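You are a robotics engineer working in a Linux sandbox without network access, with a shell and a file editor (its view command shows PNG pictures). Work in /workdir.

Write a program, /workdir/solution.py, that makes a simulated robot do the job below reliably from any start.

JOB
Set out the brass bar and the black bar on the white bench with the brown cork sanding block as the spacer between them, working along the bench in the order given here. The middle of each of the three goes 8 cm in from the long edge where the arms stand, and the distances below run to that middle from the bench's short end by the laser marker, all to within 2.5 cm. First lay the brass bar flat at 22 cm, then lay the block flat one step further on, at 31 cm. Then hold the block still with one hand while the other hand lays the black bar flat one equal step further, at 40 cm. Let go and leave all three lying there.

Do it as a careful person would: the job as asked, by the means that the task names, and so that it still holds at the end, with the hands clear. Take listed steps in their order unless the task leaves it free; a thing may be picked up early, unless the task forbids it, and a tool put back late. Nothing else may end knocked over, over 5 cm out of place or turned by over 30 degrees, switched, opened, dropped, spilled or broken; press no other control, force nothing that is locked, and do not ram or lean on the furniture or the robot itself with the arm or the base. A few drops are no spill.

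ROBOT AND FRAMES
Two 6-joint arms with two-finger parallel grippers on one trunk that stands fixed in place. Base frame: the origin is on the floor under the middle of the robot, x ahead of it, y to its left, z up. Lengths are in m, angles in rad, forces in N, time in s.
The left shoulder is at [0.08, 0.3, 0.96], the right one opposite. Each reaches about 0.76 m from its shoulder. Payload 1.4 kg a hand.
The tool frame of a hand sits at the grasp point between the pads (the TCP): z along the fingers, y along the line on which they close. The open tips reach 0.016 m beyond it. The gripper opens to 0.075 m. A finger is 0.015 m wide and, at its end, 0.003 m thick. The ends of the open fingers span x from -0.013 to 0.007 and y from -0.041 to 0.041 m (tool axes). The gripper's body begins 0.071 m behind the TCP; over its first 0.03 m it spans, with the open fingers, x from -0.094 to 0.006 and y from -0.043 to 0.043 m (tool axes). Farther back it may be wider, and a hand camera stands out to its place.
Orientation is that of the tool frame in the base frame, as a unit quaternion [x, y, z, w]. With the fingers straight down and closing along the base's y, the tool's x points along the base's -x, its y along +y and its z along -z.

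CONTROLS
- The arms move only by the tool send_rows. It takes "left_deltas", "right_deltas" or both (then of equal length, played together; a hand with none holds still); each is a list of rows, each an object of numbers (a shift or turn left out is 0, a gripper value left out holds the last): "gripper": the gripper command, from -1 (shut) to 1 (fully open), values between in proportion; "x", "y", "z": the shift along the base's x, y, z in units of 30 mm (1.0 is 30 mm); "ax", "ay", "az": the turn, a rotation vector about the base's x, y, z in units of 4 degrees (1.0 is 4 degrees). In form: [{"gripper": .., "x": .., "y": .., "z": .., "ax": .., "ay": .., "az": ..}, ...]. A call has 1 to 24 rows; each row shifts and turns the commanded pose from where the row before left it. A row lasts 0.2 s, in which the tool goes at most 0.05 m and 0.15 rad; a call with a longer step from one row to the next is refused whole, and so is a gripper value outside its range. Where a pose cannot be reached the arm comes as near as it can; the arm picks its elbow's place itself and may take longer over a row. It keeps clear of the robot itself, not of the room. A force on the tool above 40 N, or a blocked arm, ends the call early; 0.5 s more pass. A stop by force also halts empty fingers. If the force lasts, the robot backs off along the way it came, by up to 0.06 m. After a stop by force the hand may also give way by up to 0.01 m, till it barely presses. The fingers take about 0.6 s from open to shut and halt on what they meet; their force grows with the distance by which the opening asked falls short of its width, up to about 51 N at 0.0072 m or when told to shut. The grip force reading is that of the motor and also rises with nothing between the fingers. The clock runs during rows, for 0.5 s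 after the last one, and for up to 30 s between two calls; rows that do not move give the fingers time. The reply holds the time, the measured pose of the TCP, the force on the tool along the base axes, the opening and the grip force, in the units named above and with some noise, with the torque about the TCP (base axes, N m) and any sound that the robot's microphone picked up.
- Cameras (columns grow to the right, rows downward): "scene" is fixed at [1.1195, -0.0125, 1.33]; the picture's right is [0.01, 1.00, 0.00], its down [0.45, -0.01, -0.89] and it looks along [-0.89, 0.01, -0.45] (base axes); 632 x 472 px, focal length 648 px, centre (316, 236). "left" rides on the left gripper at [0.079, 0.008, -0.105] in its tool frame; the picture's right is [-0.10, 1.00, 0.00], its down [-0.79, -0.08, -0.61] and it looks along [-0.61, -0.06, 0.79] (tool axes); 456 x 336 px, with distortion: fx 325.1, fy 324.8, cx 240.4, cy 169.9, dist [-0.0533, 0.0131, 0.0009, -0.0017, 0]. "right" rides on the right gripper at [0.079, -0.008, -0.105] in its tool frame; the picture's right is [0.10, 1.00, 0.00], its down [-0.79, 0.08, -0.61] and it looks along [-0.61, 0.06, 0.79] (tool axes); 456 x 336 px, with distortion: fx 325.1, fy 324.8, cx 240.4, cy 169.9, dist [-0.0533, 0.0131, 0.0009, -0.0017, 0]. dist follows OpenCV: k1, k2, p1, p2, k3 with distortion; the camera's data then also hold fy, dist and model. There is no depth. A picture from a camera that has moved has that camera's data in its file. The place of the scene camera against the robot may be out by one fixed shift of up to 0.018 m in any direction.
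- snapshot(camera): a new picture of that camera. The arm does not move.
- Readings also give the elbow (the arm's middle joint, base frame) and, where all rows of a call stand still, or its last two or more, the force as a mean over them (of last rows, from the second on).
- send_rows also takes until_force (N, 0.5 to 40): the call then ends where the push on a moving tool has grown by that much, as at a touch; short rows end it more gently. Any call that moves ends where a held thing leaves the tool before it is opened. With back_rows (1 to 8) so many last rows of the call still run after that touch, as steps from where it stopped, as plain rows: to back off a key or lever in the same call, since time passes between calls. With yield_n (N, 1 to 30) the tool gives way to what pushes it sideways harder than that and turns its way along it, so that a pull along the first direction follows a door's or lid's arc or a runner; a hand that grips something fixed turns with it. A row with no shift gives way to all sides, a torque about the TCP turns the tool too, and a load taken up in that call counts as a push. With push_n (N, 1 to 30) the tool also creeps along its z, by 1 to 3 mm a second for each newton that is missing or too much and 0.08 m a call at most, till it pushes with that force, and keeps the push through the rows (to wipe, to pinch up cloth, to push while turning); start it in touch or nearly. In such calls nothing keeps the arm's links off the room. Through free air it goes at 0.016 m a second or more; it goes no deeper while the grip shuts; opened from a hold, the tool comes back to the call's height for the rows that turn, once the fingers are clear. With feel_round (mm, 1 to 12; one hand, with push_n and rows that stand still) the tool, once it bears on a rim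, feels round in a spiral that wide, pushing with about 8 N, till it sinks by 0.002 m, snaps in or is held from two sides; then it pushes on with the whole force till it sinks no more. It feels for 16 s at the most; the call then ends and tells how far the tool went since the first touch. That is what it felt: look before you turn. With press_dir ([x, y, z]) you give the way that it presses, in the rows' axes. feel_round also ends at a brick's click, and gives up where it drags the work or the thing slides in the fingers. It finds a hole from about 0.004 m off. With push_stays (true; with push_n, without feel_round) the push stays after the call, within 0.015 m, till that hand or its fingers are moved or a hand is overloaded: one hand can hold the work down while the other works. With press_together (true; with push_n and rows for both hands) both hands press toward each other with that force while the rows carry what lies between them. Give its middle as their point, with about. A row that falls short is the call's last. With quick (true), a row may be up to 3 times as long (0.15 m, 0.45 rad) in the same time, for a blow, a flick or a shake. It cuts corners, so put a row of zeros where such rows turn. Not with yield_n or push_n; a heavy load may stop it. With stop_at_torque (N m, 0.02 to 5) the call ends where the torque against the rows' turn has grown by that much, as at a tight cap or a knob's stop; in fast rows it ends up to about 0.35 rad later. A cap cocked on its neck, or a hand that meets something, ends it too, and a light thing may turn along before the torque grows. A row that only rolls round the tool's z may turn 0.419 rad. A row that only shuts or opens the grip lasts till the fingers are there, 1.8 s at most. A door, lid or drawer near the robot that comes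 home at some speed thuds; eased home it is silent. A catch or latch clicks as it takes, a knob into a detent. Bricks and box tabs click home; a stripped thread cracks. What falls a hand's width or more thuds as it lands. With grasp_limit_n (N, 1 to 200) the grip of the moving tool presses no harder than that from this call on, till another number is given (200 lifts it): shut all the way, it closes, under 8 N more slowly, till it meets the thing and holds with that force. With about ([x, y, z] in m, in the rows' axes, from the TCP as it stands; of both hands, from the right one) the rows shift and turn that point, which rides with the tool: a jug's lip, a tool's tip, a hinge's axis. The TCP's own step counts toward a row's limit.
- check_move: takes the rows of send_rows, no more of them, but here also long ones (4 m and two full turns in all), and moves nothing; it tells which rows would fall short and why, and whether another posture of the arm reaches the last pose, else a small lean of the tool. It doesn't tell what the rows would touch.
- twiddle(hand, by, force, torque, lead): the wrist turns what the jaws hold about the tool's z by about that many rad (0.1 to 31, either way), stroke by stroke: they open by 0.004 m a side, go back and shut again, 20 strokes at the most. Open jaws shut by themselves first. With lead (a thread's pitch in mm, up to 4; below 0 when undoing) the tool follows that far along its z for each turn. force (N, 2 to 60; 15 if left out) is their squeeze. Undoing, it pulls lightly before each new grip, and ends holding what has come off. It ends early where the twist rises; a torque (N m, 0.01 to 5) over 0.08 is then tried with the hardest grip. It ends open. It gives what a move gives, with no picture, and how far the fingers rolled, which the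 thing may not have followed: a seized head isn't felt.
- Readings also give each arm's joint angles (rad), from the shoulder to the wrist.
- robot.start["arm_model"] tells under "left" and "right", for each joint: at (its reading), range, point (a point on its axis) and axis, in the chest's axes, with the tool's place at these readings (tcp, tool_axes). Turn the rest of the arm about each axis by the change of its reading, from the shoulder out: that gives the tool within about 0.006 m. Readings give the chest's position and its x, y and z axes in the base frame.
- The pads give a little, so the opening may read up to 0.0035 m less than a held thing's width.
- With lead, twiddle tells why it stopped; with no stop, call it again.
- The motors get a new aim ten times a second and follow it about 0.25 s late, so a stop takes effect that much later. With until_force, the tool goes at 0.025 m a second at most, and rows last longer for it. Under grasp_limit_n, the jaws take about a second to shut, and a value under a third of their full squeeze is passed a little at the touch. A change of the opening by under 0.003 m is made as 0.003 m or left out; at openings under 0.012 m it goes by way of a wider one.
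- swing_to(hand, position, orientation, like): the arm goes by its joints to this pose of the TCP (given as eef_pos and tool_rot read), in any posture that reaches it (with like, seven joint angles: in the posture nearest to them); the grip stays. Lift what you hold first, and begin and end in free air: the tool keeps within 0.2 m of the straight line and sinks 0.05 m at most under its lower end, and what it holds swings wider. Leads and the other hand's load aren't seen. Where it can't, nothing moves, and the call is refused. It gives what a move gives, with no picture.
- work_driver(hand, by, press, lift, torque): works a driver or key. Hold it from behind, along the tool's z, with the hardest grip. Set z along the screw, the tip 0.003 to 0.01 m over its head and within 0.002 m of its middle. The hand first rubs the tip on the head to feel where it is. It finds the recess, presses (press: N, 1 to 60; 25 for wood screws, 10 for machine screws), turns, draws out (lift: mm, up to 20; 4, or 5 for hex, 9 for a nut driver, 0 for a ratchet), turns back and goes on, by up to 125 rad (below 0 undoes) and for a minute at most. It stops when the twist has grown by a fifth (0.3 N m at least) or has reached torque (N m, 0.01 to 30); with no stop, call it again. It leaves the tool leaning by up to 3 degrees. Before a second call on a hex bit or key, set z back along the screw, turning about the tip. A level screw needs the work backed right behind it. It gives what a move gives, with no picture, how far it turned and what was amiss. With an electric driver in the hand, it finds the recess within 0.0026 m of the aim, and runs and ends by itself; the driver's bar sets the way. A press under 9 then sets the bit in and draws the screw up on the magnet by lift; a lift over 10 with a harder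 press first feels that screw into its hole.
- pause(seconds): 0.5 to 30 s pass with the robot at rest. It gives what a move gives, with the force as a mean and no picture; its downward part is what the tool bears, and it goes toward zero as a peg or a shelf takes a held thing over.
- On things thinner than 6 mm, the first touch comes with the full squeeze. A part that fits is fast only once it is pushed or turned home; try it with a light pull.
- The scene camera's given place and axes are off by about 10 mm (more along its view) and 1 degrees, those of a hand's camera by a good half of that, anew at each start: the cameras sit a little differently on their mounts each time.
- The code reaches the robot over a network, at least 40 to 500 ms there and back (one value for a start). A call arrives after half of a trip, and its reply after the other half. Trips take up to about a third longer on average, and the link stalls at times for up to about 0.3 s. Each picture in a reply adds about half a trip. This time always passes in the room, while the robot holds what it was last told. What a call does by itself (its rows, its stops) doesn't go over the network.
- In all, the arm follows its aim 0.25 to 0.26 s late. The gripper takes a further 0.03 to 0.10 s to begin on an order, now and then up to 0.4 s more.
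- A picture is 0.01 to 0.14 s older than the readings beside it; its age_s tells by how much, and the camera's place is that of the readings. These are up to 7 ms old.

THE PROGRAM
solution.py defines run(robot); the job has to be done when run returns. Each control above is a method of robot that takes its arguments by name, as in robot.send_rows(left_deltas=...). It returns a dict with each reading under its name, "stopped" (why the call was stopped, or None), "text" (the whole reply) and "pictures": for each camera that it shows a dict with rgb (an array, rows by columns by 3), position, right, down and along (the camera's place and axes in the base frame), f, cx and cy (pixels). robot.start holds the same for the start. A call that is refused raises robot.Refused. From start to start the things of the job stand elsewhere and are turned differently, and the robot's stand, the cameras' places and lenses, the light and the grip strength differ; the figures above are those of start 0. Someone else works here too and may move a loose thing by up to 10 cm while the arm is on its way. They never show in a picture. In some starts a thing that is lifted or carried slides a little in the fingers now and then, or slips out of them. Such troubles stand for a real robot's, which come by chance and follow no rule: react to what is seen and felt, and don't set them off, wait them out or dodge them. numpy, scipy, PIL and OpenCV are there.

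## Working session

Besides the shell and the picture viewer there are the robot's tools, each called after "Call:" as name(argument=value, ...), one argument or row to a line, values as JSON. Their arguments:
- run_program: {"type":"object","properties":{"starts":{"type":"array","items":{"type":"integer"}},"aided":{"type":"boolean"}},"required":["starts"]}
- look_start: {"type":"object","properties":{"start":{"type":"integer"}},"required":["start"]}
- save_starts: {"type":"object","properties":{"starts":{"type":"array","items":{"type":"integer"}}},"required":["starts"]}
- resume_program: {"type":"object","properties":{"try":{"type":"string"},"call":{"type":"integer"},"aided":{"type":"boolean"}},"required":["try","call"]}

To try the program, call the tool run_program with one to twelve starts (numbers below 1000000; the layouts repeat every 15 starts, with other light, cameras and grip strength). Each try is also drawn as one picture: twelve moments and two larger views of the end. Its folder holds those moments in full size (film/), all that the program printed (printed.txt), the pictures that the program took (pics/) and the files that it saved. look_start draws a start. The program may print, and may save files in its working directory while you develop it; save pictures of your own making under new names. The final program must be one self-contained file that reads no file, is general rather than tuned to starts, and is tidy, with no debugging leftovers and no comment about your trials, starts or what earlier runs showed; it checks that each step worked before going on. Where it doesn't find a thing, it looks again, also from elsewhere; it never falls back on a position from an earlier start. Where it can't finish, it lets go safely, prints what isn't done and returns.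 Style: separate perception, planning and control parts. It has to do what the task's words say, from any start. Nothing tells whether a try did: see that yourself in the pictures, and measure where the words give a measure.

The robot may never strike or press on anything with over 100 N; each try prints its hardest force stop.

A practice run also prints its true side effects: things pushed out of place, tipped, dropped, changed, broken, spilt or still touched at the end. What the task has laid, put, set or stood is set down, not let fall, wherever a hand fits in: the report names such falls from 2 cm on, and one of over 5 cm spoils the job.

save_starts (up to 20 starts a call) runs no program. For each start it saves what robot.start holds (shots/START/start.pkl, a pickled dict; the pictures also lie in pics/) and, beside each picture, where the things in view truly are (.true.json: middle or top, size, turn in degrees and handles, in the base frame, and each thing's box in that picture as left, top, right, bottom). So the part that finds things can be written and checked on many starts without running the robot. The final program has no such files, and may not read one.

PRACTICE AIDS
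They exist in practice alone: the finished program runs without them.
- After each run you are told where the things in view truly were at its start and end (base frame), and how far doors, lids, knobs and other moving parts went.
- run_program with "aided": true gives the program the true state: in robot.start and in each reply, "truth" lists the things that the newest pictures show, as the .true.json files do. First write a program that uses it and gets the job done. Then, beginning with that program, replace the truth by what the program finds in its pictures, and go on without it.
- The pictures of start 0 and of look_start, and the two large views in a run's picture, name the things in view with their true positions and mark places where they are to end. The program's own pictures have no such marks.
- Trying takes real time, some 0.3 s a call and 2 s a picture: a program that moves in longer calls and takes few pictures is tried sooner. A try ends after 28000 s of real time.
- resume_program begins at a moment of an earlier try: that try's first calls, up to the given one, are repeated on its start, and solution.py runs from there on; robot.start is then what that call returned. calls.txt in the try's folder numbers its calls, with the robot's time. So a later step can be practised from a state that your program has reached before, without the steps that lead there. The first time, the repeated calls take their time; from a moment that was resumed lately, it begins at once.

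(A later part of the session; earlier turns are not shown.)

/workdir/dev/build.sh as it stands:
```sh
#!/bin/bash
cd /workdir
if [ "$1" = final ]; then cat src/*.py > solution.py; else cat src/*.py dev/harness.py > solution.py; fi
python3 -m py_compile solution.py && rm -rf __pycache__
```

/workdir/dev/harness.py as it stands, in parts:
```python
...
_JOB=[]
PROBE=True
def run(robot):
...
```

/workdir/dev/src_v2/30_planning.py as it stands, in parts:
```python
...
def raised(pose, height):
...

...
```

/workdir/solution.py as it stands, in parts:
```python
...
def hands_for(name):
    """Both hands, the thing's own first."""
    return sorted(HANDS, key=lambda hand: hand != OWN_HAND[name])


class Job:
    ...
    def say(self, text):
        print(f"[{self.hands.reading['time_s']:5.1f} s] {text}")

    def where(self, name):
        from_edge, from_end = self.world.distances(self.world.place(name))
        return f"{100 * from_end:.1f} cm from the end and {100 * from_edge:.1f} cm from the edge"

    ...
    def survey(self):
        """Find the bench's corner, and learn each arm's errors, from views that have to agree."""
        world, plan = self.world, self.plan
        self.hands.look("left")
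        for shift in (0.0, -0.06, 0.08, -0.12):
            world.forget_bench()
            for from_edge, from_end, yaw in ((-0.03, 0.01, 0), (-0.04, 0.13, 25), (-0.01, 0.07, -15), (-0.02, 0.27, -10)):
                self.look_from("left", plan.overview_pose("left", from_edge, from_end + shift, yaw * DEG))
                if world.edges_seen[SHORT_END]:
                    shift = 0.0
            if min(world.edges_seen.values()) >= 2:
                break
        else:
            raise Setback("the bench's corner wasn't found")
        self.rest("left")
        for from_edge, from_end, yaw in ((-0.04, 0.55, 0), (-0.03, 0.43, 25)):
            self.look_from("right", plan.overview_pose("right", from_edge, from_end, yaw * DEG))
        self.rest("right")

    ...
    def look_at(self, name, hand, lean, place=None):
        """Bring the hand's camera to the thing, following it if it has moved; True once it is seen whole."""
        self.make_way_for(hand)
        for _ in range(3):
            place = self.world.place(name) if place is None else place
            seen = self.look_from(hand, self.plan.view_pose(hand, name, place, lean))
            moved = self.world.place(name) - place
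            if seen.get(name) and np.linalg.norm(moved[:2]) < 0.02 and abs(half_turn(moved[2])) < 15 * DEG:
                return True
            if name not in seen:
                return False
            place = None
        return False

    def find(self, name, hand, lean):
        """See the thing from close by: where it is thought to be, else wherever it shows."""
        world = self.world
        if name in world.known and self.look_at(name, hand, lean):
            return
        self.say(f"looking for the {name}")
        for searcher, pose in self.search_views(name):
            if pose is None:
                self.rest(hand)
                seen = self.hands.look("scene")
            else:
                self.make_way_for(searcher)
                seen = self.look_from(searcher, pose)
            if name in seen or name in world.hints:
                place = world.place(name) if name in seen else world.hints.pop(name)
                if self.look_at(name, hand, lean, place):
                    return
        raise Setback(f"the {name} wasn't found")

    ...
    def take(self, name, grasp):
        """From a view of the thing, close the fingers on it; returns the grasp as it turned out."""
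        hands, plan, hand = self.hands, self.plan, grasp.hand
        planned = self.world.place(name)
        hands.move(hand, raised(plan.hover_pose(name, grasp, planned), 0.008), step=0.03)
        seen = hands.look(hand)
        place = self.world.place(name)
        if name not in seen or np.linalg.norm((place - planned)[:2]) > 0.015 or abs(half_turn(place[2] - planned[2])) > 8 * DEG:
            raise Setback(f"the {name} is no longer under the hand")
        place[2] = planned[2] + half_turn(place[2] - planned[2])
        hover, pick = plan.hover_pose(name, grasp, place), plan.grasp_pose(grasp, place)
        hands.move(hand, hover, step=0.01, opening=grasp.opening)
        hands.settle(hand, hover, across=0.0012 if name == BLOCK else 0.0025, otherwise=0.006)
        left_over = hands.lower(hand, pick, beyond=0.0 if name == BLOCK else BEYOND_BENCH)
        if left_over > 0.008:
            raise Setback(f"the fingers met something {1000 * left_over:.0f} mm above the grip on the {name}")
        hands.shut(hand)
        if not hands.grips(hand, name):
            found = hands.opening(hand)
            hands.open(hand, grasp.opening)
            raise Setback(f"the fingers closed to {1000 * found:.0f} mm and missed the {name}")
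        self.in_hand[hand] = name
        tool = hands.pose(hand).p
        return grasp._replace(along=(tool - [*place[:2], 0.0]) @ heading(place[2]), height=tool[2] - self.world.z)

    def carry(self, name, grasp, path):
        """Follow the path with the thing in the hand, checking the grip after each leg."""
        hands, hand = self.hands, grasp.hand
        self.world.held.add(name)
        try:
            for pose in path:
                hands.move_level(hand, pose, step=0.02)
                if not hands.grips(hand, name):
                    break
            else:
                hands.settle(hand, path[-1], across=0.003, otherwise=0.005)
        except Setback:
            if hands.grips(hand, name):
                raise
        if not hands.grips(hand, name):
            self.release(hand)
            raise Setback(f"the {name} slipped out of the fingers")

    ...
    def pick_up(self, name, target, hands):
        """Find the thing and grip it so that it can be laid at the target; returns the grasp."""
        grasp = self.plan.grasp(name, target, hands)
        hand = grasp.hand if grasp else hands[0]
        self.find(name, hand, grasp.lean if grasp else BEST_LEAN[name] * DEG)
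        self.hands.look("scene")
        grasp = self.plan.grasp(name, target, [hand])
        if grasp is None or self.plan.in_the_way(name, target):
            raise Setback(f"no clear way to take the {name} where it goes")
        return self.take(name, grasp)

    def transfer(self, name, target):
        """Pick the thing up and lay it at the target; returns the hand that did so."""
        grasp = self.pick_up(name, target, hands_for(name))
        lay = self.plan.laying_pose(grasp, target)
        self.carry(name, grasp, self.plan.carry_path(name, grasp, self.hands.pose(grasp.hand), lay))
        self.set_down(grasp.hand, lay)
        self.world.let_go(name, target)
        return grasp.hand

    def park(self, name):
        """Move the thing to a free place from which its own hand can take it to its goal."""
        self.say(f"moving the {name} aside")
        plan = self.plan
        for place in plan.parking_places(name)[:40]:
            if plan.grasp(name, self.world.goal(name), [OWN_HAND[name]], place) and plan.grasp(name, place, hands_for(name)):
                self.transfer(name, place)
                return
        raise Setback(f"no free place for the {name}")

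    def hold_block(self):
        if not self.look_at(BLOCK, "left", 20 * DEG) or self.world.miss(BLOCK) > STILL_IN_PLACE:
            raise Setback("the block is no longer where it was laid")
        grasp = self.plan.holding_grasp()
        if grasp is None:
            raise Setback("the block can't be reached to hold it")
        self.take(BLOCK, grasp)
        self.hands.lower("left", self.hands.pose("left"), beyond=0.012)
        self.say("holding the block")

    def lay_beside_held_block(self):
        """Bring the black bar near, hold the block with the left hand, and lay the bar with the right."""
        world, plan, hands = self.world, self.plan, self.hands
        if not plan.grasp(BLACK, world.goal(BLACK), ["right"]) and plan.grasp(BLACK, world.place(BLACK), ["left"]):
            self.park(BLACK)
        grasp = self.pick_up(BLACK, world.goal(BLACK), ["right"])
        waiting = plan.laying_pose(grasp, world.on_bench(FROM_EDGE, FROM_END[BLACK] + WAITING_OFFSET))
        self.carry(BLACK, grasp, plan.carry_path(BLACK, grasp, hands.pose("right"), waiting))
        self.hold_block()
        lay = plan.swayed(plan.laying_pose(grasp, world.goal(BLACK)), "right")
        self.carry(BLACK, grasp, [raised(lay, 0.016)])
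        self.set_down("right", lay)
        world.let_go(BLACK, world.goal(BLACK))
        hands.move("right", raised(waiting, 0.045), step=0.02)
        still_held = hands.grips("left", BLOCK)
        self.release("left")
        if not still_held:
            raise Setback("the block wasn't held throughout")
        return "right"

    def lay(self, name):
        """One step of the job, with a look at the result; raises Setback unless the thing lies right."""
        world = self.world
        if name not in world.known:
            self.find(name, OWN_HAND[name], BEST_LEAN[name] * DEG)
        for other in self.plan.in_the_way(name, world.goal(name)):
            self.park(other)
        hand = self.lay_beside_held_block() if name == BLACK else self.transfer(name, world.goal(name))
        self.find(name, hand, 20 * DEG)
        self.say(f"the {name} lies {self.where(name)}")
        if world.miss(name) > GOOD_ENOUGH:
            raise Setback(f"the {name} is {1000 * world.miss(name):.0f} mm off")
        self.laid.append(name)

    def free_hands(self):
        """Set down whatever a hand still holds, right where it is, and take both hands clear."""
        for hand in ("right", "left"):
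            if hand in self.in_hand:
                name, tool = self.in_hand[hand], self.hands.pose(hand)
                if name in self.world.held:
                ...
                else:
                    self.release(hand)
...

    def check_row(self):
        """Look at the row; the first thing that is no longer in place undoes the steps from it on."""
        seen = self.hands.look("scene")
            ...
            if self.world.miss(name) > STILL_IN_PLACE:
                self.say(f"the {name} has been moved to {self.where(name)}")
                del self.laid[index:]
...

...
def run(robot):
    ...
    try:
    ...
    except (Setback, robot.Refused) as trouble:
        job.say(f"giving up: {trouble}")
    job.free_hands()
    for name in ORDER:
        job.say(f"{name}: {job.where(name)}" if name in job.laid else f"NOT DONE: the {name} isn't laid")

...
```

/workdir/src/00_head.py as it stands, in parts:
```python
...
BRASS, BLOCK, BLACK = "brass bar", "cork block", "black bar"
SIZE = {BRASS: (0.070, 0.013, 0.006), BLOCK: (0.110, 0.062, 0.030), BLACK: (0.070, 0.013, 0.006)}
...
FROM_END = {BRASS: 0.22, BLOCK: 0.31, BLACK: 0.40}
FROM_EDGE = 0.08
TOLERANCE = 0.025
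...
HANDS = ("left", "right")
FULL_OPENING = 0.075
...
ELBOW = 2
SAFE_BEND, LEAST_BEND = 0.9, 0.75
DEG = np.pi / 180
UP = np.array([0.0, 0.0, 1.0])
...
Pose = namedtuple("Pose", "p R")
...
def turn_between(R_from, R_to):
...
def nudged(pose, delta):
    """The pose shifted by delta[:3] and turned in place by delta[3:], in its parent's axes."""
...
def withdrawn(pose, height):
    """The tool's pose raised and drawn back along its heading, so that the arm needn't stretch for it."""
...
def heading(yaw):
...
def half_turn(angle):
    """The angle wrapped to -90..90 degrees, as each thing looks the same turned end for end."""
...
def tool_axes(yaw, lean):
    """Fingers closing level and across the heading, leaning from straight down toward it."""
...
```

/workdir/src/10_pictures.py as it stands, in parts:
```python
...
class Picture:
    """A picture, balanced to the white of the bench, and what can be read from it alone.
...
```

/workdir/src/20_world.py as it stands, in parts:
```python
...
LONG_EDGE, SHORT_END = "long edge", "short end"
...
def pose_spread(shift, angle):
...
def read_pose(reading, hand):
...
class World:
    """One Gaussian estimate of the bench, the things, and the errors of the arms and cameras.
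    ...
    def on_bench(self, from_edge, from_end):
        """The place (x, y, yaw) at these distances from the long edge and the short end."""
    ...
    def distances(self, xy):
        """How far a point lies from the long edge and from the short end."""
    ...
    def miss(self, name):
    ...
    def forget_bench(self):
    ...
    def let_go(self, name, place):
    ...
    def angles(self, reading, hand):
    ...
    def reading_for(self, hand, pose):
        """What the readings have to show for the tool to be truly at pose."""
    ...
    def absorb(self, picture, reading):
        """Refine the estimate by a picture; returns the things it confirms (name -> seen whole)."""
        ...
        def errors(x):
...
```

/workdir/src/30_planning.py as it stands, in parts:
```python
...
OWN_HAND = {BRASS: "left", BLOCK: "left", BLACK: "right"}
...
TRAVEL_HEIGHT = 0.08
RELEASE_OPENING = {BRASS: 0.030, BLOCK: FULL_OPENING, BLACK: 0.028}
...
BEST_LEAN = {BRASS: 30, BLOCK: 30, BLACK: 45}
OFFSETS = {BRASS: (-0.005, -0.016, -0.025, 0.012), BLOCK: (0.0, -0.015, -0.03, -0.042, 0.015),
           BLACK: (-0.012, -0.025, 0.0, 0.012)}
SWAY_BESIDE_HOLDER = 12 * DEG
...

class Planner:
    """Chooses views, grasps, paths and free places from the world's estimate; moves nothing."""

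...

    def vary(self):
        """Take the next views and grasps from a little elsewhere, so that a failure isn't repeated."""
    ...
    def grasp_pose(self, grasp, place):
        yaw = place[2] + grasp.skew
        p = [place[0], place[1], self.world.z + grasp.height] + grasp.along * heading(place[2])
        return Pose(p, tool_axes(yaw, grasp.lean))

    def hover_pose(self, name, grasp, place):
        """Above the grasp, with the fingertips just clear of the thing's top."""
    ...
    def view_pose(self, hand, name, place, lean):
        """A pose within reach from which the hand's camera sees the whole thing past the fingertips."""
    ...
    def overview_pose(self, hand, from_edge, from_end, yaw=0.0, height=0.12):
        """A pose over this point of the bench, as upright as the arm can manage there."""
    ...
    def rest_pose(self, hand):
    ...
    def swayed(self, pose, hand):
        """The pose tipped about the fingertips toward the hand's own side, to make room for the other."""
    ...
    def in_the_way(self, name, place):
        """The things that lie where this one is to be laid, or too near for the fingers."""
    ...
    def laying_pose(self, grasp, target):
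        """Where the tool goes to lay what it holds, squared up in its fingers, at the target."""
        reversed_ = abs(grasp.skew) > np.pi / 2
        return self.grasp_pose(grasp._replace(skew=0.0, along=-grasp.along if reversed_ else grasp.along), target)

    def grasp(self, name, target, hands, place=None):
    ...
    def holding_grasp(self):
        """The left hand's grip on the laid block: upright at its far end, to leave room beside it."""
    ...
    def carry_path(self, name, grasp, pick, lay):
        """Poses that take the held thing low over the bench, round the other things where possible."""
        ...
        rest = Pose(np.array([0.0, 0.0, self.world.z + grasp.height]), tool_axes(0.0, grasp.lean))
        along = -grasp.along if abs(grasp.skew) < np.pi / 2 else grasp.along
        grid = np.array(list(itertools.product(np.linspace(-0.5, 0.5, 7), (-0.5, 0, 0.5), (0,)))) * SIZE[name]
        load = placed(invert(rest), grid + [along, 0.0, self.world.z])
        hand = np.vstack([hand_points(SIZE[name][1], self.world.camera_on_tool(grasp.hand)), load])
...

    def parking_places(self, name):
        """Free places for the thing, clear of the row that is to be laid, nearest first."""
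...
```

```bash
cd /workdir && python3 - <<'E'
def sub(path,old,new):
    s=open(path).read()
    assert s.count(old)==1,(path,old,s.count(old))
    open(path,'w').write(s.replace(old,new))
P='src/30_planning.py'
sub(P,"BLACK: (-0.012, -0.025, 0.0, 0.012)}","BLACK: (-0.022, -0.012, 0.0)}")
sub(P,'''        yaw = place[2] + grasp.skew
        p = [place[0], place[1], self.world.z + grasp.height] + grasp.along * heading(place[2])
        return Pose(p, tool_axes(yaw, grasp.lean))
''','''        p = [place[0], place[1], self.world.z + grasp.height] + grasp.along * lengthways(grasp, place)
        return Pose(p, tool_axes(place[2] + grasp.skew, grasp.lean))
''')
sub(P,'''class Planner:''','''def lengthways(grasp, place):
    """The direction along the thing that leads away from the hand."""
    return heading(place[2] + grasp.skew - half_turn(grasp.skew))


class Planner:''')
sub(P,'''        reversed_ = abs(grasp.skew) > np.pi / 2
        return self.grasp_pose(grasp._replace(skew=0.0, along=-grasp.along if reversed_ else grasp.along), target)
''','''        return self.grasp_pose(grasp._replace(skew=0.0), target)
''')
sub(P,'''        along = -grasp.along if abs(grasp.skew) < np.pi / 2 else grasp.along
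''','')
sub(P,"grid + [along, 0.0, self.world.z]","grid + [-grasp.along, 0.0, self.world.z]")
E
cat > src/40_control.py <<'E'


# ======================================================================== control

SHIFT_UNIT, TURN_UNIT, MOST_ROWS = 0.030, 4 * DEG, 24
PRESS_STEP = 0.005


class Setback(Exception):
    """A step didn't work out and has to be taken again."""


class Hands:
    """Moves the arms to true poses, by way of the world's estimate of their errors.

    The joints are soft: a hand sent a little beyond what it touches presses on it lightly.  A touch
    is told by the tool no longer following its aim, as friction swamps the reading of the force.
    """

    def __init__(self, robot, world):
        self.robot, self.world = robot, world
        self.reading = robot.start
        self.pressed_to = {}

    def pose(self, hand):
        return self.world.tool(self.reading, hand)

    def opening(self, hand):
        return self.reading[hand + "_gripper_width"]

    def look(self, camera):
        picture = Picture(camera, self.robot.snapshot(camera=camera)["pictures"][camera])
        return self.world.absorb(picture, self.reading)

    def _wait(self, seconds):
        self.reading = self.robot.pause(seconds=seconds)

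    def _send(self, hand, rows):
        for first in range(0, len(rows), MOST_ROWS):
            self.reading = self.robot.send_rows(**{hand + "_deltas": rows[first:first + MOST_ROWS]})
            if self.reading["stopped"]:
                self.pressed_to.pop(hand, None)
                raise Setback(f"the {hand} hand was stopped ({self.reading['stopped']})")

    @staticmethod
    def _rows(delta, step, eased=True):
        """Rows that add up to the shift and turn in delta, none of them longer than step."""
        span = max(np.linalg.norm(delta[:3]) / step, np.linalg.norm(delta[3:]) / min(4 * step, 0.14))
        count = int(span * (np.pi / 2 if eased else 1.0)) + 1
        shares = np.linspace(0.0, 1.0, count + 1)
        shares = np.diff((1 - np.cos(np.pi * shares)) / 2 if eased else shares)
        units = delta / pose_spread(SHIFT_UNIT, TURN_UNIT)
        return [dict(zip(("x", "y", "z", "ax", "ay", "az"), (units * share).tolist())) for share in shares]

    @staticmethod
    def _grip_value(opening):
        return float(np.clip(2 * opening / FULL_OPENING - 1, -1.0, 1.0))

    def _aim(self, hand):
        """What the readings would show if nothing held the hand up."""
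        return self.pressed_to.get(hand) or read_pose(self.reading, hand)

    def _way_to(self, hand, pose):
        now, aim = self._aim(hand), self.world.reading_for(hand, pose)
        return np.r_[aim.p - now.p, turn_between(now.R, aim.R)]

    def move(self, hand, pose, step=0.04, opening=None):
        rows = self._rows(self._way_to(hand, pose), step)
        if opening is not None:
            rows[0]["gripper"] = self._grip_value(opening)
        self.pressed_to.pop(hand, None)
        self._send(hand, rows)
        if self.world.angles(self.reading, hand)[ELBOW] < (SAFE_BEND + LEAST_BEND) / 2:
            self._wait(2.5)  # a stretched arm is slow to come to rest

    def move_level(self, hand, pose, step):
        """Move to the pose, and make good the height that a reversal of the friction has cost."""
        self.move(hand, pose, step)
        if abs(self.pose(hand).p[2] - pose.p[2]) > 0.005:
            self.move(hand, pose, step)

    def settle(self, hand, pose, across, otherwise):
        """Take up what the joints' friction has left of a move, most exactly across the fingers."""
        for _ in range(4):
            way = self._way_to(hand, pose)
            if (abs(way[:3] @ pose.R[:, 1]) < across and np.linalg.norm(way[:3]) < otherwise
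                    and np.linalg.norm(way[3:]) < 1.5 * DEG):
                return
            self.move(hand, pose, step=0.02)
        if np.linalg.norm(self._way_to(hand, pose)[:3]) > 0.012:
            raise Setback(f"the {hand} hand didn't get where it was sent")

    def travel(self, hand, pose, opening=None):
        """Take the empty hand to the pose, rising clear of the things first."""
        for _ in range(3):
            now = self.pose(hand)
            lacking = self.world.z + TRAVEL_HEIGHT - now.p[2]
            if lacking < 0.012:
                break
            self.move(hand, withdrawn(now, lacking + 0.005), step=0.025)
        self.move(hand, pose, opening=opening)
        if np.linalg.norm(self._way_to(hand, pose)[:3]) > 0.015:
            self.move(hand, pose)

    def _push(self, hand, way):
        self.pressed_to[hand] = nudged(self._aim(hand), way)
        self._send(hand, self._rows(way, 0.006, eased=False))

    def _press(self, hand):
        """Set the aim a little lower; returns whether the tool has followed it."""
        before = self.pose(hand).p[2]
        self._push(hand, np.r_[-UP * PRESS_STEP, 0.0, 0.0, 0.0])
        return before - self.pose(hand).p[2] > PRESS_STEP / 3

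    def lower(self, hand, pose, beyond=0.0):
        """Go down to the pose, and that far beyond, until something bears the hand; returns the height left."""
        self._push(hand, self._way_to(hand, raised(pose, -beyond / 3)))
        for _ in range(5):
            if self.pose(hand).p[2] < pose.p[2] - beyond + 0.003 or not self._press(hand):
                break
        return self.pose(hand).p[2] - pose.p[2]

    def open(self, hand, opening):
        self._send(hand, [{"gripper": self._grip_value(opening)}, {}])

    def shut(self, hand):
        self._send(hand, [{"gripper": -1.0}, {}])

    def is_empty(self, hand):
        """Whether the shut fingers have nothing at all between them."""
        return self.opening(hand) < 0.002

    def grips(self, hand, name):
        """Whether the fingers press on the thing's width; a slack grip is given a moment to take again."""
        def slack():
            return self.reading[hand + "_finger_force"] < 5.0
        if slack():
            self._wait(0.8)
        return -0.0055 < self.opening(hand) - SIZE[name][1] < 0.004 and not slack()
E
cat > src/50_job.py <<'E'


# ======================================================================== the job

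ORDER = (BRASS, BLOCK, BLACK)
GOOD_ENOUGH = 0.013
STILL_IN_PLACE = TOLERANCE - 0.008
WAITING_OFFSET = 0.08
BEYOND_BENCH = 0.018
MOST_SETBACKS = 16
MOST_SEARCHES = 3


class Impasse(Exception):
    """The job can't be finished."""


def hands_for(name):
    """Both hands, the thing's own first."""
    return sorted(HANDS, key=lambda hand: hand != OWN_HAND[name])


def has_moved(before, after, shift, angle):
    return np.linalg.norm(after[:2] - before[:2]) > shift or abs(half_turn(after[2] - before[2])) > angle


class Job:
    """The steps of the job; each one checks its result and raises Setback if that is amiss."""

    def __init__(self, robot):
        self.world = World(robot.start)
        self.plan = Planner(self.world)
        self.hands = Hands(robot, self.world)
        self.in_hand = {}
        self.laid = []
        self.surveyed = False
        self.vain_searches = 0

    def say(self, text):
        print(f"[{self.hands.reading['time_s']:5.1f} s] {text}")

    def where(self, name):
        from_edge, from_end = self.world.distances(self.world.place(name))
        return f"{100 * from_end:.1f} cm from the end and {100 * from_edge:.1f} cm from the edge"

    # ---- looking

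    def look_from(self, hand, pose):
        if pose is None:
            return {}
        self.hands.travel(hand, pose, opening=FULL_OPENING)
        return self.hands.look(hand)

    def rest(self, hand):
        pose = self.plan.rest_pose(hand)
        if np.linalg.norm(self.hands.pose(hand).p - pose.p) > 0.03:
            self.hands.travel(hand, pose)

    def survey(self):
        """Find the bench's corner, and learn each arm's errors, from views that have to agree."""
        world, plan = self.world, self.plan
        self.hands.look("left")
        for shift in (0.0, -0.06, 0.08, -0.12):
            world.forget_bench()
            for from_edge, from_end, yaw in ((-0.03, 0.01, 0), (-0.04, 0.13, 25), (-0.01, 0.07, -15), (-0.02, 0.27, -10)):
                self.look_from("left", plan.overview_pose("left", from_edge, from_end + shift, yaw * DEG))
                if world.edges_seen[SHORT_END]:
                    shift = 0.0
            if min(world.edges_seen.values()) >= 2:
                break
        else:
            raise Impasse("the bench's corner wasn't found")
        self.rest("left")
        for from_edge, from_end, yaw in ((-0.04, 0.55, 0), (-0.03, 0.43, 25)):
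            self.look_from("right", plan.overview_pose("right", from_edge, from_end, yaw * DEG))
        self.rest("right")
        self.surveyed = True

    def make_way_for(self, hand):
        for other in HANDS:
            if other != hand and other not in self.in_hand:
                self.rest(other)

    def look_at(self, name, hand, lean, place=None):
        """Bring the hand's camera to the thing, following it if it has moved; True once it is seen whole."""
        self.make_way_for(hand)
        place = self.world.place(name) if place is None else place
        for _ in range(3):
            seen = self.look_from(hand, self.plan.view_pose(hand, name, place, lean))
            if name in seen and has_moved(place, self.world.place(name), 0.02, 15 * DEG):
                place = self.world.place(name)
            elif seen.get(name):
                return True
            else:
                self.plan.vary()
                if name not in seen:
                    break
        return False

    def find(self, name, hand, lean):
        """See the thing from close by: where it is thought to be, else wherever it shows."""
        world = self.world
        if name in world.known and self.look_at(name, hand, lean):
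            return
        self.say(f"looking for the {name}")
        for searcher, pose in self.search_views(name):
            if pose is None:
                self.rest(hand)
                seen = self.hands.look("scene")
            else:
                self.make_way_for(searcher)
                seen = self.look_from(searcher, pose)
            if name in seen or name in world.hints:
                place = world.place(name) if name in seen else world.hints.pop(name)
                if self.look_at(name, hand, lean, place):
                    return
        self.vain_searches += 1
        raise (Setback if self.vain_searches < MOST_SEARCHES else Impasse)(f"the {name} wasn't found")

    def search_views(self, name):
        """(hand, pose) for views all along the bench, those near the thing's last place first."""
        yield None, None
        stops = [("left", 0.06), ("left", 0.15), ("left", 0.24), ("left", 0.33),
                 ("right", 0.42), ("right", 0.51), ("right", 0.60), ("right", 0.69)]
        last = self.world.distances(self.world.place(name))[1] if name in self.world.known else FROM_END[name]
        for from_edge in (0.02, 0.10, -0.05):
            for hand, from_end in sorted(stops, key=lambda stop: abs(stop[1] - last)):
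                pose = self.plan.overview_pose(hand, from_edge, from_end, height=0.13)
                if pose is not None:
                    yield hand, pose

    # ---- handling

    def take(self, name, grasp):
        """From a view of the thing, close the fingers on it; returns the grasp as it turned out."""
        hands, plan, hand = self.hands, self.plan, grasp.hand
        planned = self.world.place(name)
        hands.move(hand, withdrawn(plan.hover_pose(name, grasp, planned), 0.01), step=0.03)
        seen = hands.look(hand)
        place = self.world.place(name)
        if name not in seen or has_moved(planned, place, 0.015, 8 * DEG):
            raise Setback(f"the {name} is no longer under the hand")
        place[2] = planned[2] + half_turn(place[2] - planned[2])
        hover, pick = plan.hover_pose(name, grasp, place), plan.grasp_pose(grasp, place)
        hands.move(hand, hover, step=0.01, opening=grasp.opening)
        hands.settle(hand, hover, across=0.0012 if name == BLOCK else 0.0025, otherwise=0.006)
        left_over = hands.lower(hand, pick, beyond=0.0 if name == BLOCK else BEYOND_BENCH)
        if left_over > 0.008:
            raise Setback(f"the fingers met something {1000 * left_over:.0f} mm above the grip on the {name}")
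        self.in_hand[hand] = name
        hands.shut(hand)
        if not hands.grips(hand, name):
            raise Setback(f"the fingers closed to {1000 * hands.opening(hand):.0f} mm and missed the {name}")
        tool = hands.pose(hand).p
        return grasp._replace(along=(tool - [*place[:2], 0.0]) @ lengthways(grasp, place), height=tool[2] - self.world.z)

    def carry(self, name, hand, path):
        """Follow the path with the thing in the hand, checking the grip after each leg."""
        self.world.held.add(name)
        for pose in path:
            self.hands.move_level(hand, pose, step=0.02)
            if not self.hands.grips(hand, name):
                raise Setback(f"the {name} slipped in the fingers")

    def set_down(self, name, hand, pose):
        """Bring the held thing just over its place, lower it until the bench bears it, and let go."""
        self.carry(name, hand, [raised(pose, 0.008)])
        self.hands.settle(hand, raised(pose, 0.008), across=0.003, otherwise=0.005)
        self.hands.lower(hand, pose, beyond=BEYOND_BENCH)
        self.release(hand)

    def release(self, hand):
        name = self.in_hand[hand]
        self.hands.open(hand, RELEASE_OPENING[name])
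        del self.in_hand[hand]
        tool = self.hands.pose(hand)
        if name in self.world.held:
            across = tool.R[:, 1]
            self.world.let_go(name, np.r_[tool.p[:2], np.arctan2(-across[0], across[1])])
        self.hands.move_level(hand, withdrawn(tool, SIZE[name][2] + 0.016), step=0.015)

    def pick_up(self, name, target, hands):
        """Find the thing and grip it so that it can be laid at the target; returns the grasp."""
        grasp = self.plan.grasp(name, target, hands)
        hand = grasp.hand if grasp else hands[0]
        self.find(name, hand, grasp.lean if grasp else BEST_LEAN[name] * DEG)
        self.hands.look("scene")
        grasp = self.plan.grasp(name, target, [hand])
        if grasp is None or self.plan.in_the_way(name, target):
            raise Setback(f"no clear way to take the {name} where it goes")
        return self.take(name, grasp)

    def transfer(self, name, target):
        """Pick the thing up and lay it at the target; returns the hand that did so."""
        grasp = self.pick_up(name, target, hands_for(name))
        lay = self.plan.laying_pose(grasp, target)
        self.carry(name, grasp.hand, self.plan.carry_path(name, grasp, self.hands.pose(grasp.hand), lay))
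        self.set_down(name, grasp.hand, lay)
        self.world.let_go(name, target)
        return grasp.hand

    def park(self, name):
        """Move the thing to a free place from which its own hand can take it to its goal."""
        self.say(f"moving the {name} aside")
        plan, goal = self.plan, self.world.goal(name)
        for place in plan.parking_places(name)[:40]:
            if plan.grasp(name, goal, [OWN_HAND[name]], place) and plan.grasp(name, place, hands_for(name)):
                self.transfer(name, place)
                return
        raise Setback(f"no free place for the {name}")

    def hold_block(self):
        """Grip the laid block with the left hand and press it lightly onto the bench."""
        in_view = self.look_at(BLOCK, "left", 20 * DEG) or self.look_at(BLOCK, "left", 20 * DEG)
        if not in_view or self.world.miss(BLOCK) > STILL_IN_PLACE:
            raise Setback("the block is no longer where it was laid")
        grasp = self.plan.holding_grasp()
        if grasp is None:
            raise Setback("the block can't be reached to hold it")
        self.take(BLOCK, grasp)
        self.hands.lower("left", self.hands.pose("left"), beyond=0.012)
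        if not self.hands.grips("left", BLOCK):
            raise Setback("the hold on the block was lost")
        self.say("holding the block")

    def lay_beside_held_block(self):
        """Bring the black bar near, hold the block with the left hand, and lay the bar with the right."""
        world, plan, hands = self.world, self.plan, self.hands
        if not plan.grasp(BLACK, world.goal(BLACK), ["right"]) and plan.grasp(BLACK, world.place(BLACK), ["left"]):
            self.park(BLACK)
        grasp = self.pick_up(BLACK, world.goal(BLACK), ["right"])
        waiting = plan.laying_pose(grasp, world.on_bench(FROM_EDGE, FROM_END[BLACK] + WAITING_OFFSET))
        self.carry(BLACK, "right", plan.carry_path(BLACK, grasp, hands.pose("right"), waiting))
        self.hold_block()
        lay = plan.swayed(plan.laying_pose(grasp, world.goal(BLACK)), "right")
        self.carry(BLACK, "right", [raised(lay, 0.016)])
        self.set_down(BLACK, "right", lay)
        world.let_go(BLACK, world.goal(BLACK))
        hands.move("right", withdrawn(waiting, 0.05), step=0.02)
        if not hands.grips("left", BLOCK):
            raise Setback("the block wasn't held throughout")
        self.release("left")
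        return "right"

    def lay(self, name):
        """One step of the job, with a look at the result; raises Setback unless the thing lies right."""
        world = self.world
        if name not in world.known:
            self.find(name, OWN_HAND[name], BEST_LEAN[name] * DEG)
        for other in self.plan.in_the_way(name, world.goal(name)):
            self.park(other)
        hand = self.lay_beside_held_block() if name == BLACK else self.transfer(name, world.goal(name))
        self.find(name, hand, 20 * DEG)
        self.say(f"the {name} lies {self.where(name)}")
        if world.miss(name) > GOOD_ENOUGH:
            raise Setback(f"the {name} is {1000 * world.miss(name):.0f} mm off")
        self.laid.append(name)

    def free_hands(self):
        """Set down whatever a hand still holds, right where it is, and take both hands clear."""
        for hand in ("right", "left"):
            if hand in self.in_hand:
                if self.in_hand[hand] in self.world.held and not self.hands.is_empty(hand):
                    tool = self.hands.pose(hand)
                    self.hands.lower(hand, raised(tool, self.world.z + 0.02 - tool.p[2]), beyond=BEYOND_BENCH)
                self.release(hand)
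            self.rest(hand)

    def check_row(self):
        """Look at the row; the first thing that is no longer in place undoes the steps from it on."""
        seen = self.hands.look("scene")
        for index, name in enumerate(list(self.laid)):
            if not seen.get(name) or self.world.miss(name) > GOOD_ENOUGH:
                self.find(name, OWN_HAND[name], 20 * DEG)
            if self.world.miss(name) > STILL_IN_PLACE:
                self.say(f"the {name} has been moved to {self.where(name)}")
                del self.laid[index:]
                return

    def work(self):
        """Take the steps in their order, going back as far as needed after each setback."""
        setbacks = 0
        while setbacks < MOST_SETBACKS:
            try:
                self.free_hands()
                if not self.surveyed:
                    self.survey()
                self.check_row()
                if len(self.laid) == len(ORDER):
                    return
                self.lay(ORDER[len(self.laid)])
            except Setback as setback:
                self.say(setback)
                self.plan.vary()
                setbacks += 1
        raise Impasse("too many setbacks")

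    def finish(self):
        """Leave both hands empty and clear, and report on each thing."""
        for _ in range(3):
            try:
                self.free_hands()
                break
            except Setback as setback:
                self.say(setback)
        for name in ORDER:
            self.say(f"done: the {name} lies {self.where(name)}" if name in self.laid else f"NOT DONE: the {name}")


def run(robot):
    job = Job(robot)
    try:
        job.work()
    except (Impasse, robot.Refused) as trouble:
        job.say(f"giving up: {trouble}")
    job.finish()
E
sed -i 's/^PROBE=True/PROBE=False/' dev/harness.py && dev/build.sh && export OMP_NUM_THREADS=1 OPENBLAS_NUM_THREADS=1 && python3 dev/t14.py | cut -c1-200
```

```text
0 brass l l30 a-5 o40 s0 b1.56 v30 p3/22 0.0s | cork  l l35 a0 o75 s0 b0.99 v35 p3/22 0.1s | black r l45 a-22 o40 s0 b1.78 v42 p2/22 0.0s | hold l31 a40 gap 21
1 brass l l30 a-5 o40 s0 b1.34 v30 p3/22 0.0s | cork  l l35 a0 o75 s0 b1.07 v35 p3/22 0.0s | black r l45 a-22 o40 s0 b1.66 v42 p2/22 0.0s | hold l22 a40 gap 30
2 brass l l30 a-5 o40 s0 b1.55 v30 p2/22 0.0s | cork  l l35 a0 o75 s0 b1.10 v35 p3/22 0.0s | black r l45 a-22 o40 s0 b1.85 v42 p2/22 0.0s | hold l22 a40 gap 30
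3 brass l l30 a-5 o40 s0 b1.49 v30 p3/22 0.0s | cork  l l35 a0 o75 s0 b1.06 v35 p3/22 0.0s | black r l45 a-22 o40 s0 b1.78 v42 p2/22 0.0s | hold l13 a40 gap 38
4 brass l l30 a-5 o40 s0 b1.52 v30 p3/22 0.0s | cork  l l30 a0 o75 s0 b1.04 v30 p3/22 0.0s | black r l45 a-22 o40 s0 b1.65 v42 p2/22 0.0s | hold l13 a40 gap 38
5 brass l l30 a-5 o40 s0 b1.37 v30 p2/22 0.0s | cork  l l45 a0 o75 s0 b1.03 v42 p3/22 0.3s | black r l45 a-22 o40 s0 b1.72 v42 p2/22 0.0s | hold l31 a40 gap 21
6 brass l l30 a-5 o40 s0 b1.51 v30 p2/22 0.0s | cork  l l30 a0 o75 s0 b1.02 v30 p3/22 0.0s | black r l45 a-22 o40 s0 b2.02 v42 p2/22 0.0s | hold l10 a40 gap 40
7 brass l l30 a-5 o40 s0 b1.39 v30 p3/22 0.0s | cork  l l35 a0 o75 s0 b1.13 v35 p3/22 0.0s | black r l45 a-22 o40 s0 b2.00 v42 p2/22 0.0s | hold l22 a40 gap 30
8 brass l l30 a-5 o40 s0 b1.64 v30 p3/22 0.0s | cork  l l30 a0 o75 s0 b1.12 v30 p3/22 0.0s | black r l45 a-22 o40 s0 b2.03 v42 p2/22 0.0s | hold l22 a40 gap 30
9 brass l l30 a-5 o40 s0 b1.55 v30 p3/22 0.0s | cork  l l30 a0 o75 s0 b1.12 v30 p3/22 0.0s | black r l45 a-22 o40 s0 b1.85 v42 p2/22 0.0s | hold l10 a40 gap 40
10 brass l l30 a-5 o40 s0 b1.64 v30 p2/22 0.0s | cork  l l35 a0 o75 s0 b1.10 v35 p3/22 0.0s | black r l45 a-22 o40 s0 b1.87 v42 p2/22 0.0s | hold l13 a40 gap 38
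11 brass l l30 a-5 o40 s0 b1.55 v30 p3/22 0.0s | cork  l l30 a0 o75 s0 b0.94 v30 p3/22 0.0s | black r l45 a-22 o40 s0 b1.94 v42 p2/22 0.0s | hold l25 a40 gap 27
12 brass l l30 a-5 o40 s0 b1.21 v30 p3/22 0.0s | cork  l l40 a0 o75 s0 b0.96 v40 p3/22 0.1s | black r l45 a-22 o40 s0 b1.59 v42 p2/22 0.0s | hold l25 a40 gap 27
13 brass l l30 a-25 o40 s0 b2.15 v30 p2/43 0.0s | cork  l l30 a0 o75 s0 b1.71 v30 p2/22 0.0s | black r l45 a-22 o40 s0 b2.28 v42 p2/22 0.0s | hold l10 a40 gap 40
14 brass l l30 a-5 o40 s0 b1.23 v30 p2/22 0.0s | cork  l l45 a0 o75 s0 b1.04 v42 p2/22 0.2s | black r l45 a-22 o40 s0 b1.43 v42 p2/22 0.0s | hold l22 a40 gap 30
```

```bash
cd /workdir && python3 - <<'E'
def sub(path,old,new):
    s=open(path).read()
    assert s.count(old)==1,(path,old,s.count(old))
    open(path,'w').write(s.replace(old,new))
C='src/40_control.py'
s=open(C).read()
i=s.index('    def is_empty(')
s=s[:i]+'''    def held_width(self, hand):
        """The width of what the fingers press on, 0 if nothing; a slack grip is given time to take again."""
        if self.reading[hand + "_finger_force"] < FIRM_GRIP:
            self._wait(0.8)
        return self.opening(hand) if self.reading[hand + "_finger_force"] >= FIRM_GRIP else 0.0

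    def grips(self, hand, name):
        return -0.0055 < self.held_width(hand) - SIZE[name][1] < 0.004
'''
s=s.replace("PRESS_STEP = 0.005\n","PRESS_STEP = 0.005\nFIRM_GRIP = 5.0\n")
open(C,'w').write(s)
J='src/50_job.py'
sub(J,"and not self.hands.is_empty(hand):","and self.hands.held_width(hand) > 0.002:")
sub(J,"self.hands.open(hand, RELEASE_OPENING[name])","self.hands.open(hand, max(RELEASE_OPENING[name], self.hands.opening(hand) + 0.012))")
E
dev/build.sh
```

```text
(no output)
```

Call:
run_program(
  starts=[14,0,5,6,11,12],
  aided=true,
)

```text
start 14: the program ran to its end; ended at 163 s after 108 calls; force stops 0; side effects: none; picture: runs/013_start14/film.png
truly, at the start (base frame, m): brass bar middle [0.573, 0.214, 0.878], turned -90.0 degrees; sanding block middle [0.625, 0.114, 0.89], turned 0.0 degrees; black aluminium bar middle [0.591, -0.102, 0.878], turned -90.0 degrees; bench brush middle [0.642, -0.27, 0.914], turned -87.0 degrees; sponge middle [0.73, -0.17, 0.891]
truly, at the end (base frame, m): brass bar middle [0.432, 0.105, 0.878], turned -89.0 degrees; white bench top top [0.7, -0.29, 0.875], turned -90.0 degrees; sanding block middle [0.434, 0.017, 0.89], turned -1.0 degrees; black aluminium bar middle [0.44, -0.062, 0.878], turned -89.0 degrees; bench brush middle [0.642, -0.27, 0.914], turned -87.0 degrees
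[ 59.3 s] the brass bar lies 22.8 cm from the end and 8.4 cm from the edge
[ 97.3 s] the cork block lies 31.6 cm from the end and 8.4 cm from the edge
[136.4 s] holding the block
[159.1 s] the black bar lies 39.3 cm from the end and 9.0 cm from the edge
[162.6 s] done: the brass bar lies 22.8 cm from the end and 8.3 cm from the edge
[162.6 s] done: the cork block lies 31.6 cm from the end and 8.4 cm from the edge
[162.6 s] done: the black bar lies 39.4 cm from the end and 9.0 cm from the edge

start 0: the program ran to its end; ended at 174 s after 117 calls; force stops 0; side effects: none; picture: runs/013_start0/film.png
truly, at the start (base frame, m): brass bar middle [0.509, 0.174, 0.878], turned -90.0 degrees; sanding block middle [0.577, 0.1, 0.89], turned 0.0 degrees; black aluminium bar middle [0.542, -0.143, 0.878], turned -90.0 degrees; bench brush middle [0.642, -0.32, 0.914], turned -87.0 degrees; sponge middle [0.73, -0.22, 0.891]
truly, at the end (base frame, m): brass bar middle [0.432, 0.065, 0.878], turned -90.0 degrees; white bench top top [0.7, -0.34, 0.875], turned -90.0 degrees; sanding block middle [0.43, -0.025, 0.89], turned 1.0 degrees; black aluminium bar middle [0.44, -0.115, 0.878], turned -90.0 degrees; bench brush middle [0.642, -0.32, 0.914], turned -87.0 degrees; sponge middle [0.73, -0.22, 0.891]
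[ 61.3 s] the brass bar lies 21.7 cm from the end and 8.3 cm from the edge
[104.9 s] the cork block lies 31.0 cm from the end and 8.2 cm from the edge
[145.0 s] holding the block
[170.6 s] the black bar lies 39.9 cm from the end and 9.0 cm from the edge
[173.9 s] done: the brass bar lies 21.8 cm from the end and 8.2 cm from the edge
[173.9 s] done: the cork block lies 31.0 cm from the end and 8.1 cm from the edge
[173.9 s] done: the black bar lies 39.9 cm from the end and 9.0 cm from the edge

start 5: the program ran to its end; ended at 199 s after 147 calls; force stops 0; side effects: none; picture: runs/013_start5/film.png
truly, at the start (base frame, m): brass bar middle [0.557, 0.241, 0.878], turned -90.0 degrees; sanding block middle [0.631, 0.126, 0.89], turned 0.0 degrees; black aluminium bar middle [0.557, -0.145, 0.878], turned -90.0 degrees; bench brush middle [0.692, -0.27, 0.914], turned -87.0 degrees
truly, at the end (base frame, m): brass bar middle [0.486, 0.116, 0.878], turned -90.0 degrees; white bench top top [0.75, -0.29, 0.875], turned -90.0 degrees; sanding block middle [0.483, 0.029, 0.89], turned 1.0 degrees; black aluminium bar middle [0.484, -0.059, 0.878], turned -89.0 degrees; bench brush middle [0.692, -0.27, 0.914], turned -87.0 degrees
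[ 42.5 s] the left hand was stopped (stopped in row 6 (left hand): the held thing left the tool; the commanded pose is now the measured one)
[ 66.4 s] the left hand was stopped (stopped in row 7 (left hand): the held thing left the tool; the commanded pose is now the measured one)
[102.6 s] the brass bar lies 22.0 cm from the end and 8.8 cm from the edge
[138.0 s] the cork block lies 31.1 cm from the end and 8.1 cm from the edge
[171.9 s] holding the block
[195.6 s] the black bar lies 39.8 cm from the end and 8.4 cm from the edge
[199.1 s] done: the brass bar lies 22.0 cm from the end and 8.7 cm from the edge
[199.1 s] done: the cork block lies 31.0 cm from the end and 8.2 cm from the edge
[199.1 s] done: the black bar lies 39.7 cm from the end and 8.4 cm from the edge

start 6: the program ran to its end; ended at 161 s after 117 calls; force stops 0; side effects: none; picture: runs/013_start6/film.png
truly, at the start (base frame, m): brass bar middle [0.532, 0.225, 0.878], turned -90.0 degrees; white bench top top [0.65, -0.29, 0.875], turned -90.0 degrees; sanding block middle [0.557, 0.117, 0.89], turned 0.0 degrees; black aluminium bar middle [0.514, -0.213, 0.878], turned -90.0 degrees; bench brush middle [0.592, -0.27, 0.914], turned -87.0 degrees; index card middle [0.63, -0.51, 0.876], turned -88.0 degrees
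truly, at the end (base frame, m): brass bar middle [0.379, 0.111, 0.878], turned -91.0 degrees; white bench top top [0.65, -0.29, 0.875], turned -90.0 degrees; sanding block middle [0.378, 0.025, 0.89], turned 1.0 degrees; black aluminium bar middle [0.387, -0.054, 0.878], turned -87.0 degrees; bench brush middle [0.592, -0.27, 0.914], turned -87.0 degrees; sponge middle [0.68, -0.17, 0.891]
[ 50.9 s] the brass bar lies 22.4 cm from the end and 8.3 cm from the edge
[ 57.2 s] looking for the cork block
[ 91.4 s] the cork block lies 31.3 cm from the end and 8.0 cm from the edge
[130.8 s] holding the block
[151.8 s] the black bar lies 39.3 cm from the end and 8.9 cm from the edge
[160.8 s] done: the brass bar lies 22.4 cm from the end and 8.0 cm from the edge
[160.8 s] done: the cork block lies 31.3 cm from the end and 7.9 cm from the edge
[160.8 s] done: the black bar lies 39.2 cm from the end and 8.8 cm from the edge

start 11: the program ran to its end; ended at 167 s after 120 calls; force stops 0; side effects: none; picture: runs/013_start11/film.png
truly, at the start (base frame, m): brass bar middle [0.531, 0.296, 0.878], turned -90.0 degrees; sanding block middle [0.589, 0.186, 0.89], turned 0.0 degrees; black aluminium bar middle [0.533, -0.214, 0.878], turned -90.0 degrees; bench brush middle [0.692, -0.22, 0.914], turned -87.0 degrees
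truly, at the end (base frame, m): brass bar middle [0.484, 0.165, 0.878], turned -90.0 degrees; sanding block middle [0.48, 0.078, 0.89], turned 1.0 degrees; black aluminium bar middle [0.487, -0.006, 0.878], turned -90.0 degrees; bench brush middle [0.692, -0.22, 0.914], turned -87.0 degrees
[ 58.4 s] the brass bar lies 22.0 cm from the end and 8.6 cm from the edge
[ 95.7 s] the cork block lies 30.9 cm from the end and 8.2 cm from the edge
[133.6 s] holding the block
[156.8 s] the black bar lies 39.4 cm from the end and 8.8 cm from the edge
[166.5 s] done: the brass bar lies 22.0 cm from the end and 8.5 cm from the edge
[166.5 s] done: the cork block lies 30.9 cm from the end and 8.1 cm from the edge
[166.5 s] done: the black bar lies 39.3 cm from the end and 8.8 cm from the edge

start 12: the program ran to its end; ended at 259 s after 159 calls; force stops 1, the hardest at 40 N; side effects: none; picture: runs/013_start12/film.png
truly, at the start (base frame, m): brass bar middle [0.583, 0.273, 0.878], turned -90.0 degrees; sanding block middle [0.633, 0.182, 0.89], turned 0.0 degrees; black aluminium bar middle [0.595, -0.183, 0.878], turned -90.0 degrees; bench brush middle [0.692, -0.22, 0.914], turned -87.0 degrees
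truly, at the end (base frame, m): brass bar middle [0.479, 0.165, 0.878], turned -91.0 degrees; sanding block middle [0.486, 0.076, 0.89], turned -1.0 degrees; black aluminium bar middle [0.487, -0.005, 0.878], turned -89.0 degrees; bench brush middle [0.692, -0.22, 0.914], turned -87.0 degrees
[ 52.8 s] the left hand was stopped (stopped in row 6 (left hand): the held thing left the tool; the commanded pose is now the measured one)
[ 91.2 s] the brass bar lies 22.1 cm from the end and 8.0 cm from the edge
[130.8 s] the left hand was stopped (stopped in row 1 (left hand): the force on the tool passed its limit at 40 N (the readings are from after the stop); the commanded pose is now the measured one)
[176.7 s] the cork block lies 31.1 cm from the end and 8.6 cm from the edge
[218.7 s] holding the block
[245.1 s] the black bar lies 39.2 cm from the end and 8.7 cm from the edge
[258.7 s] done: the brass bar lies 22.2 cm from the end and 7.9 cm from the edge
[258.7 s] done: the cork block lies 31.1 cm from the end and 8.6 cm from the edge
[258.7 s] done: the black bar lies 39.2 cm from the end and 8.7 cm from the edge
```

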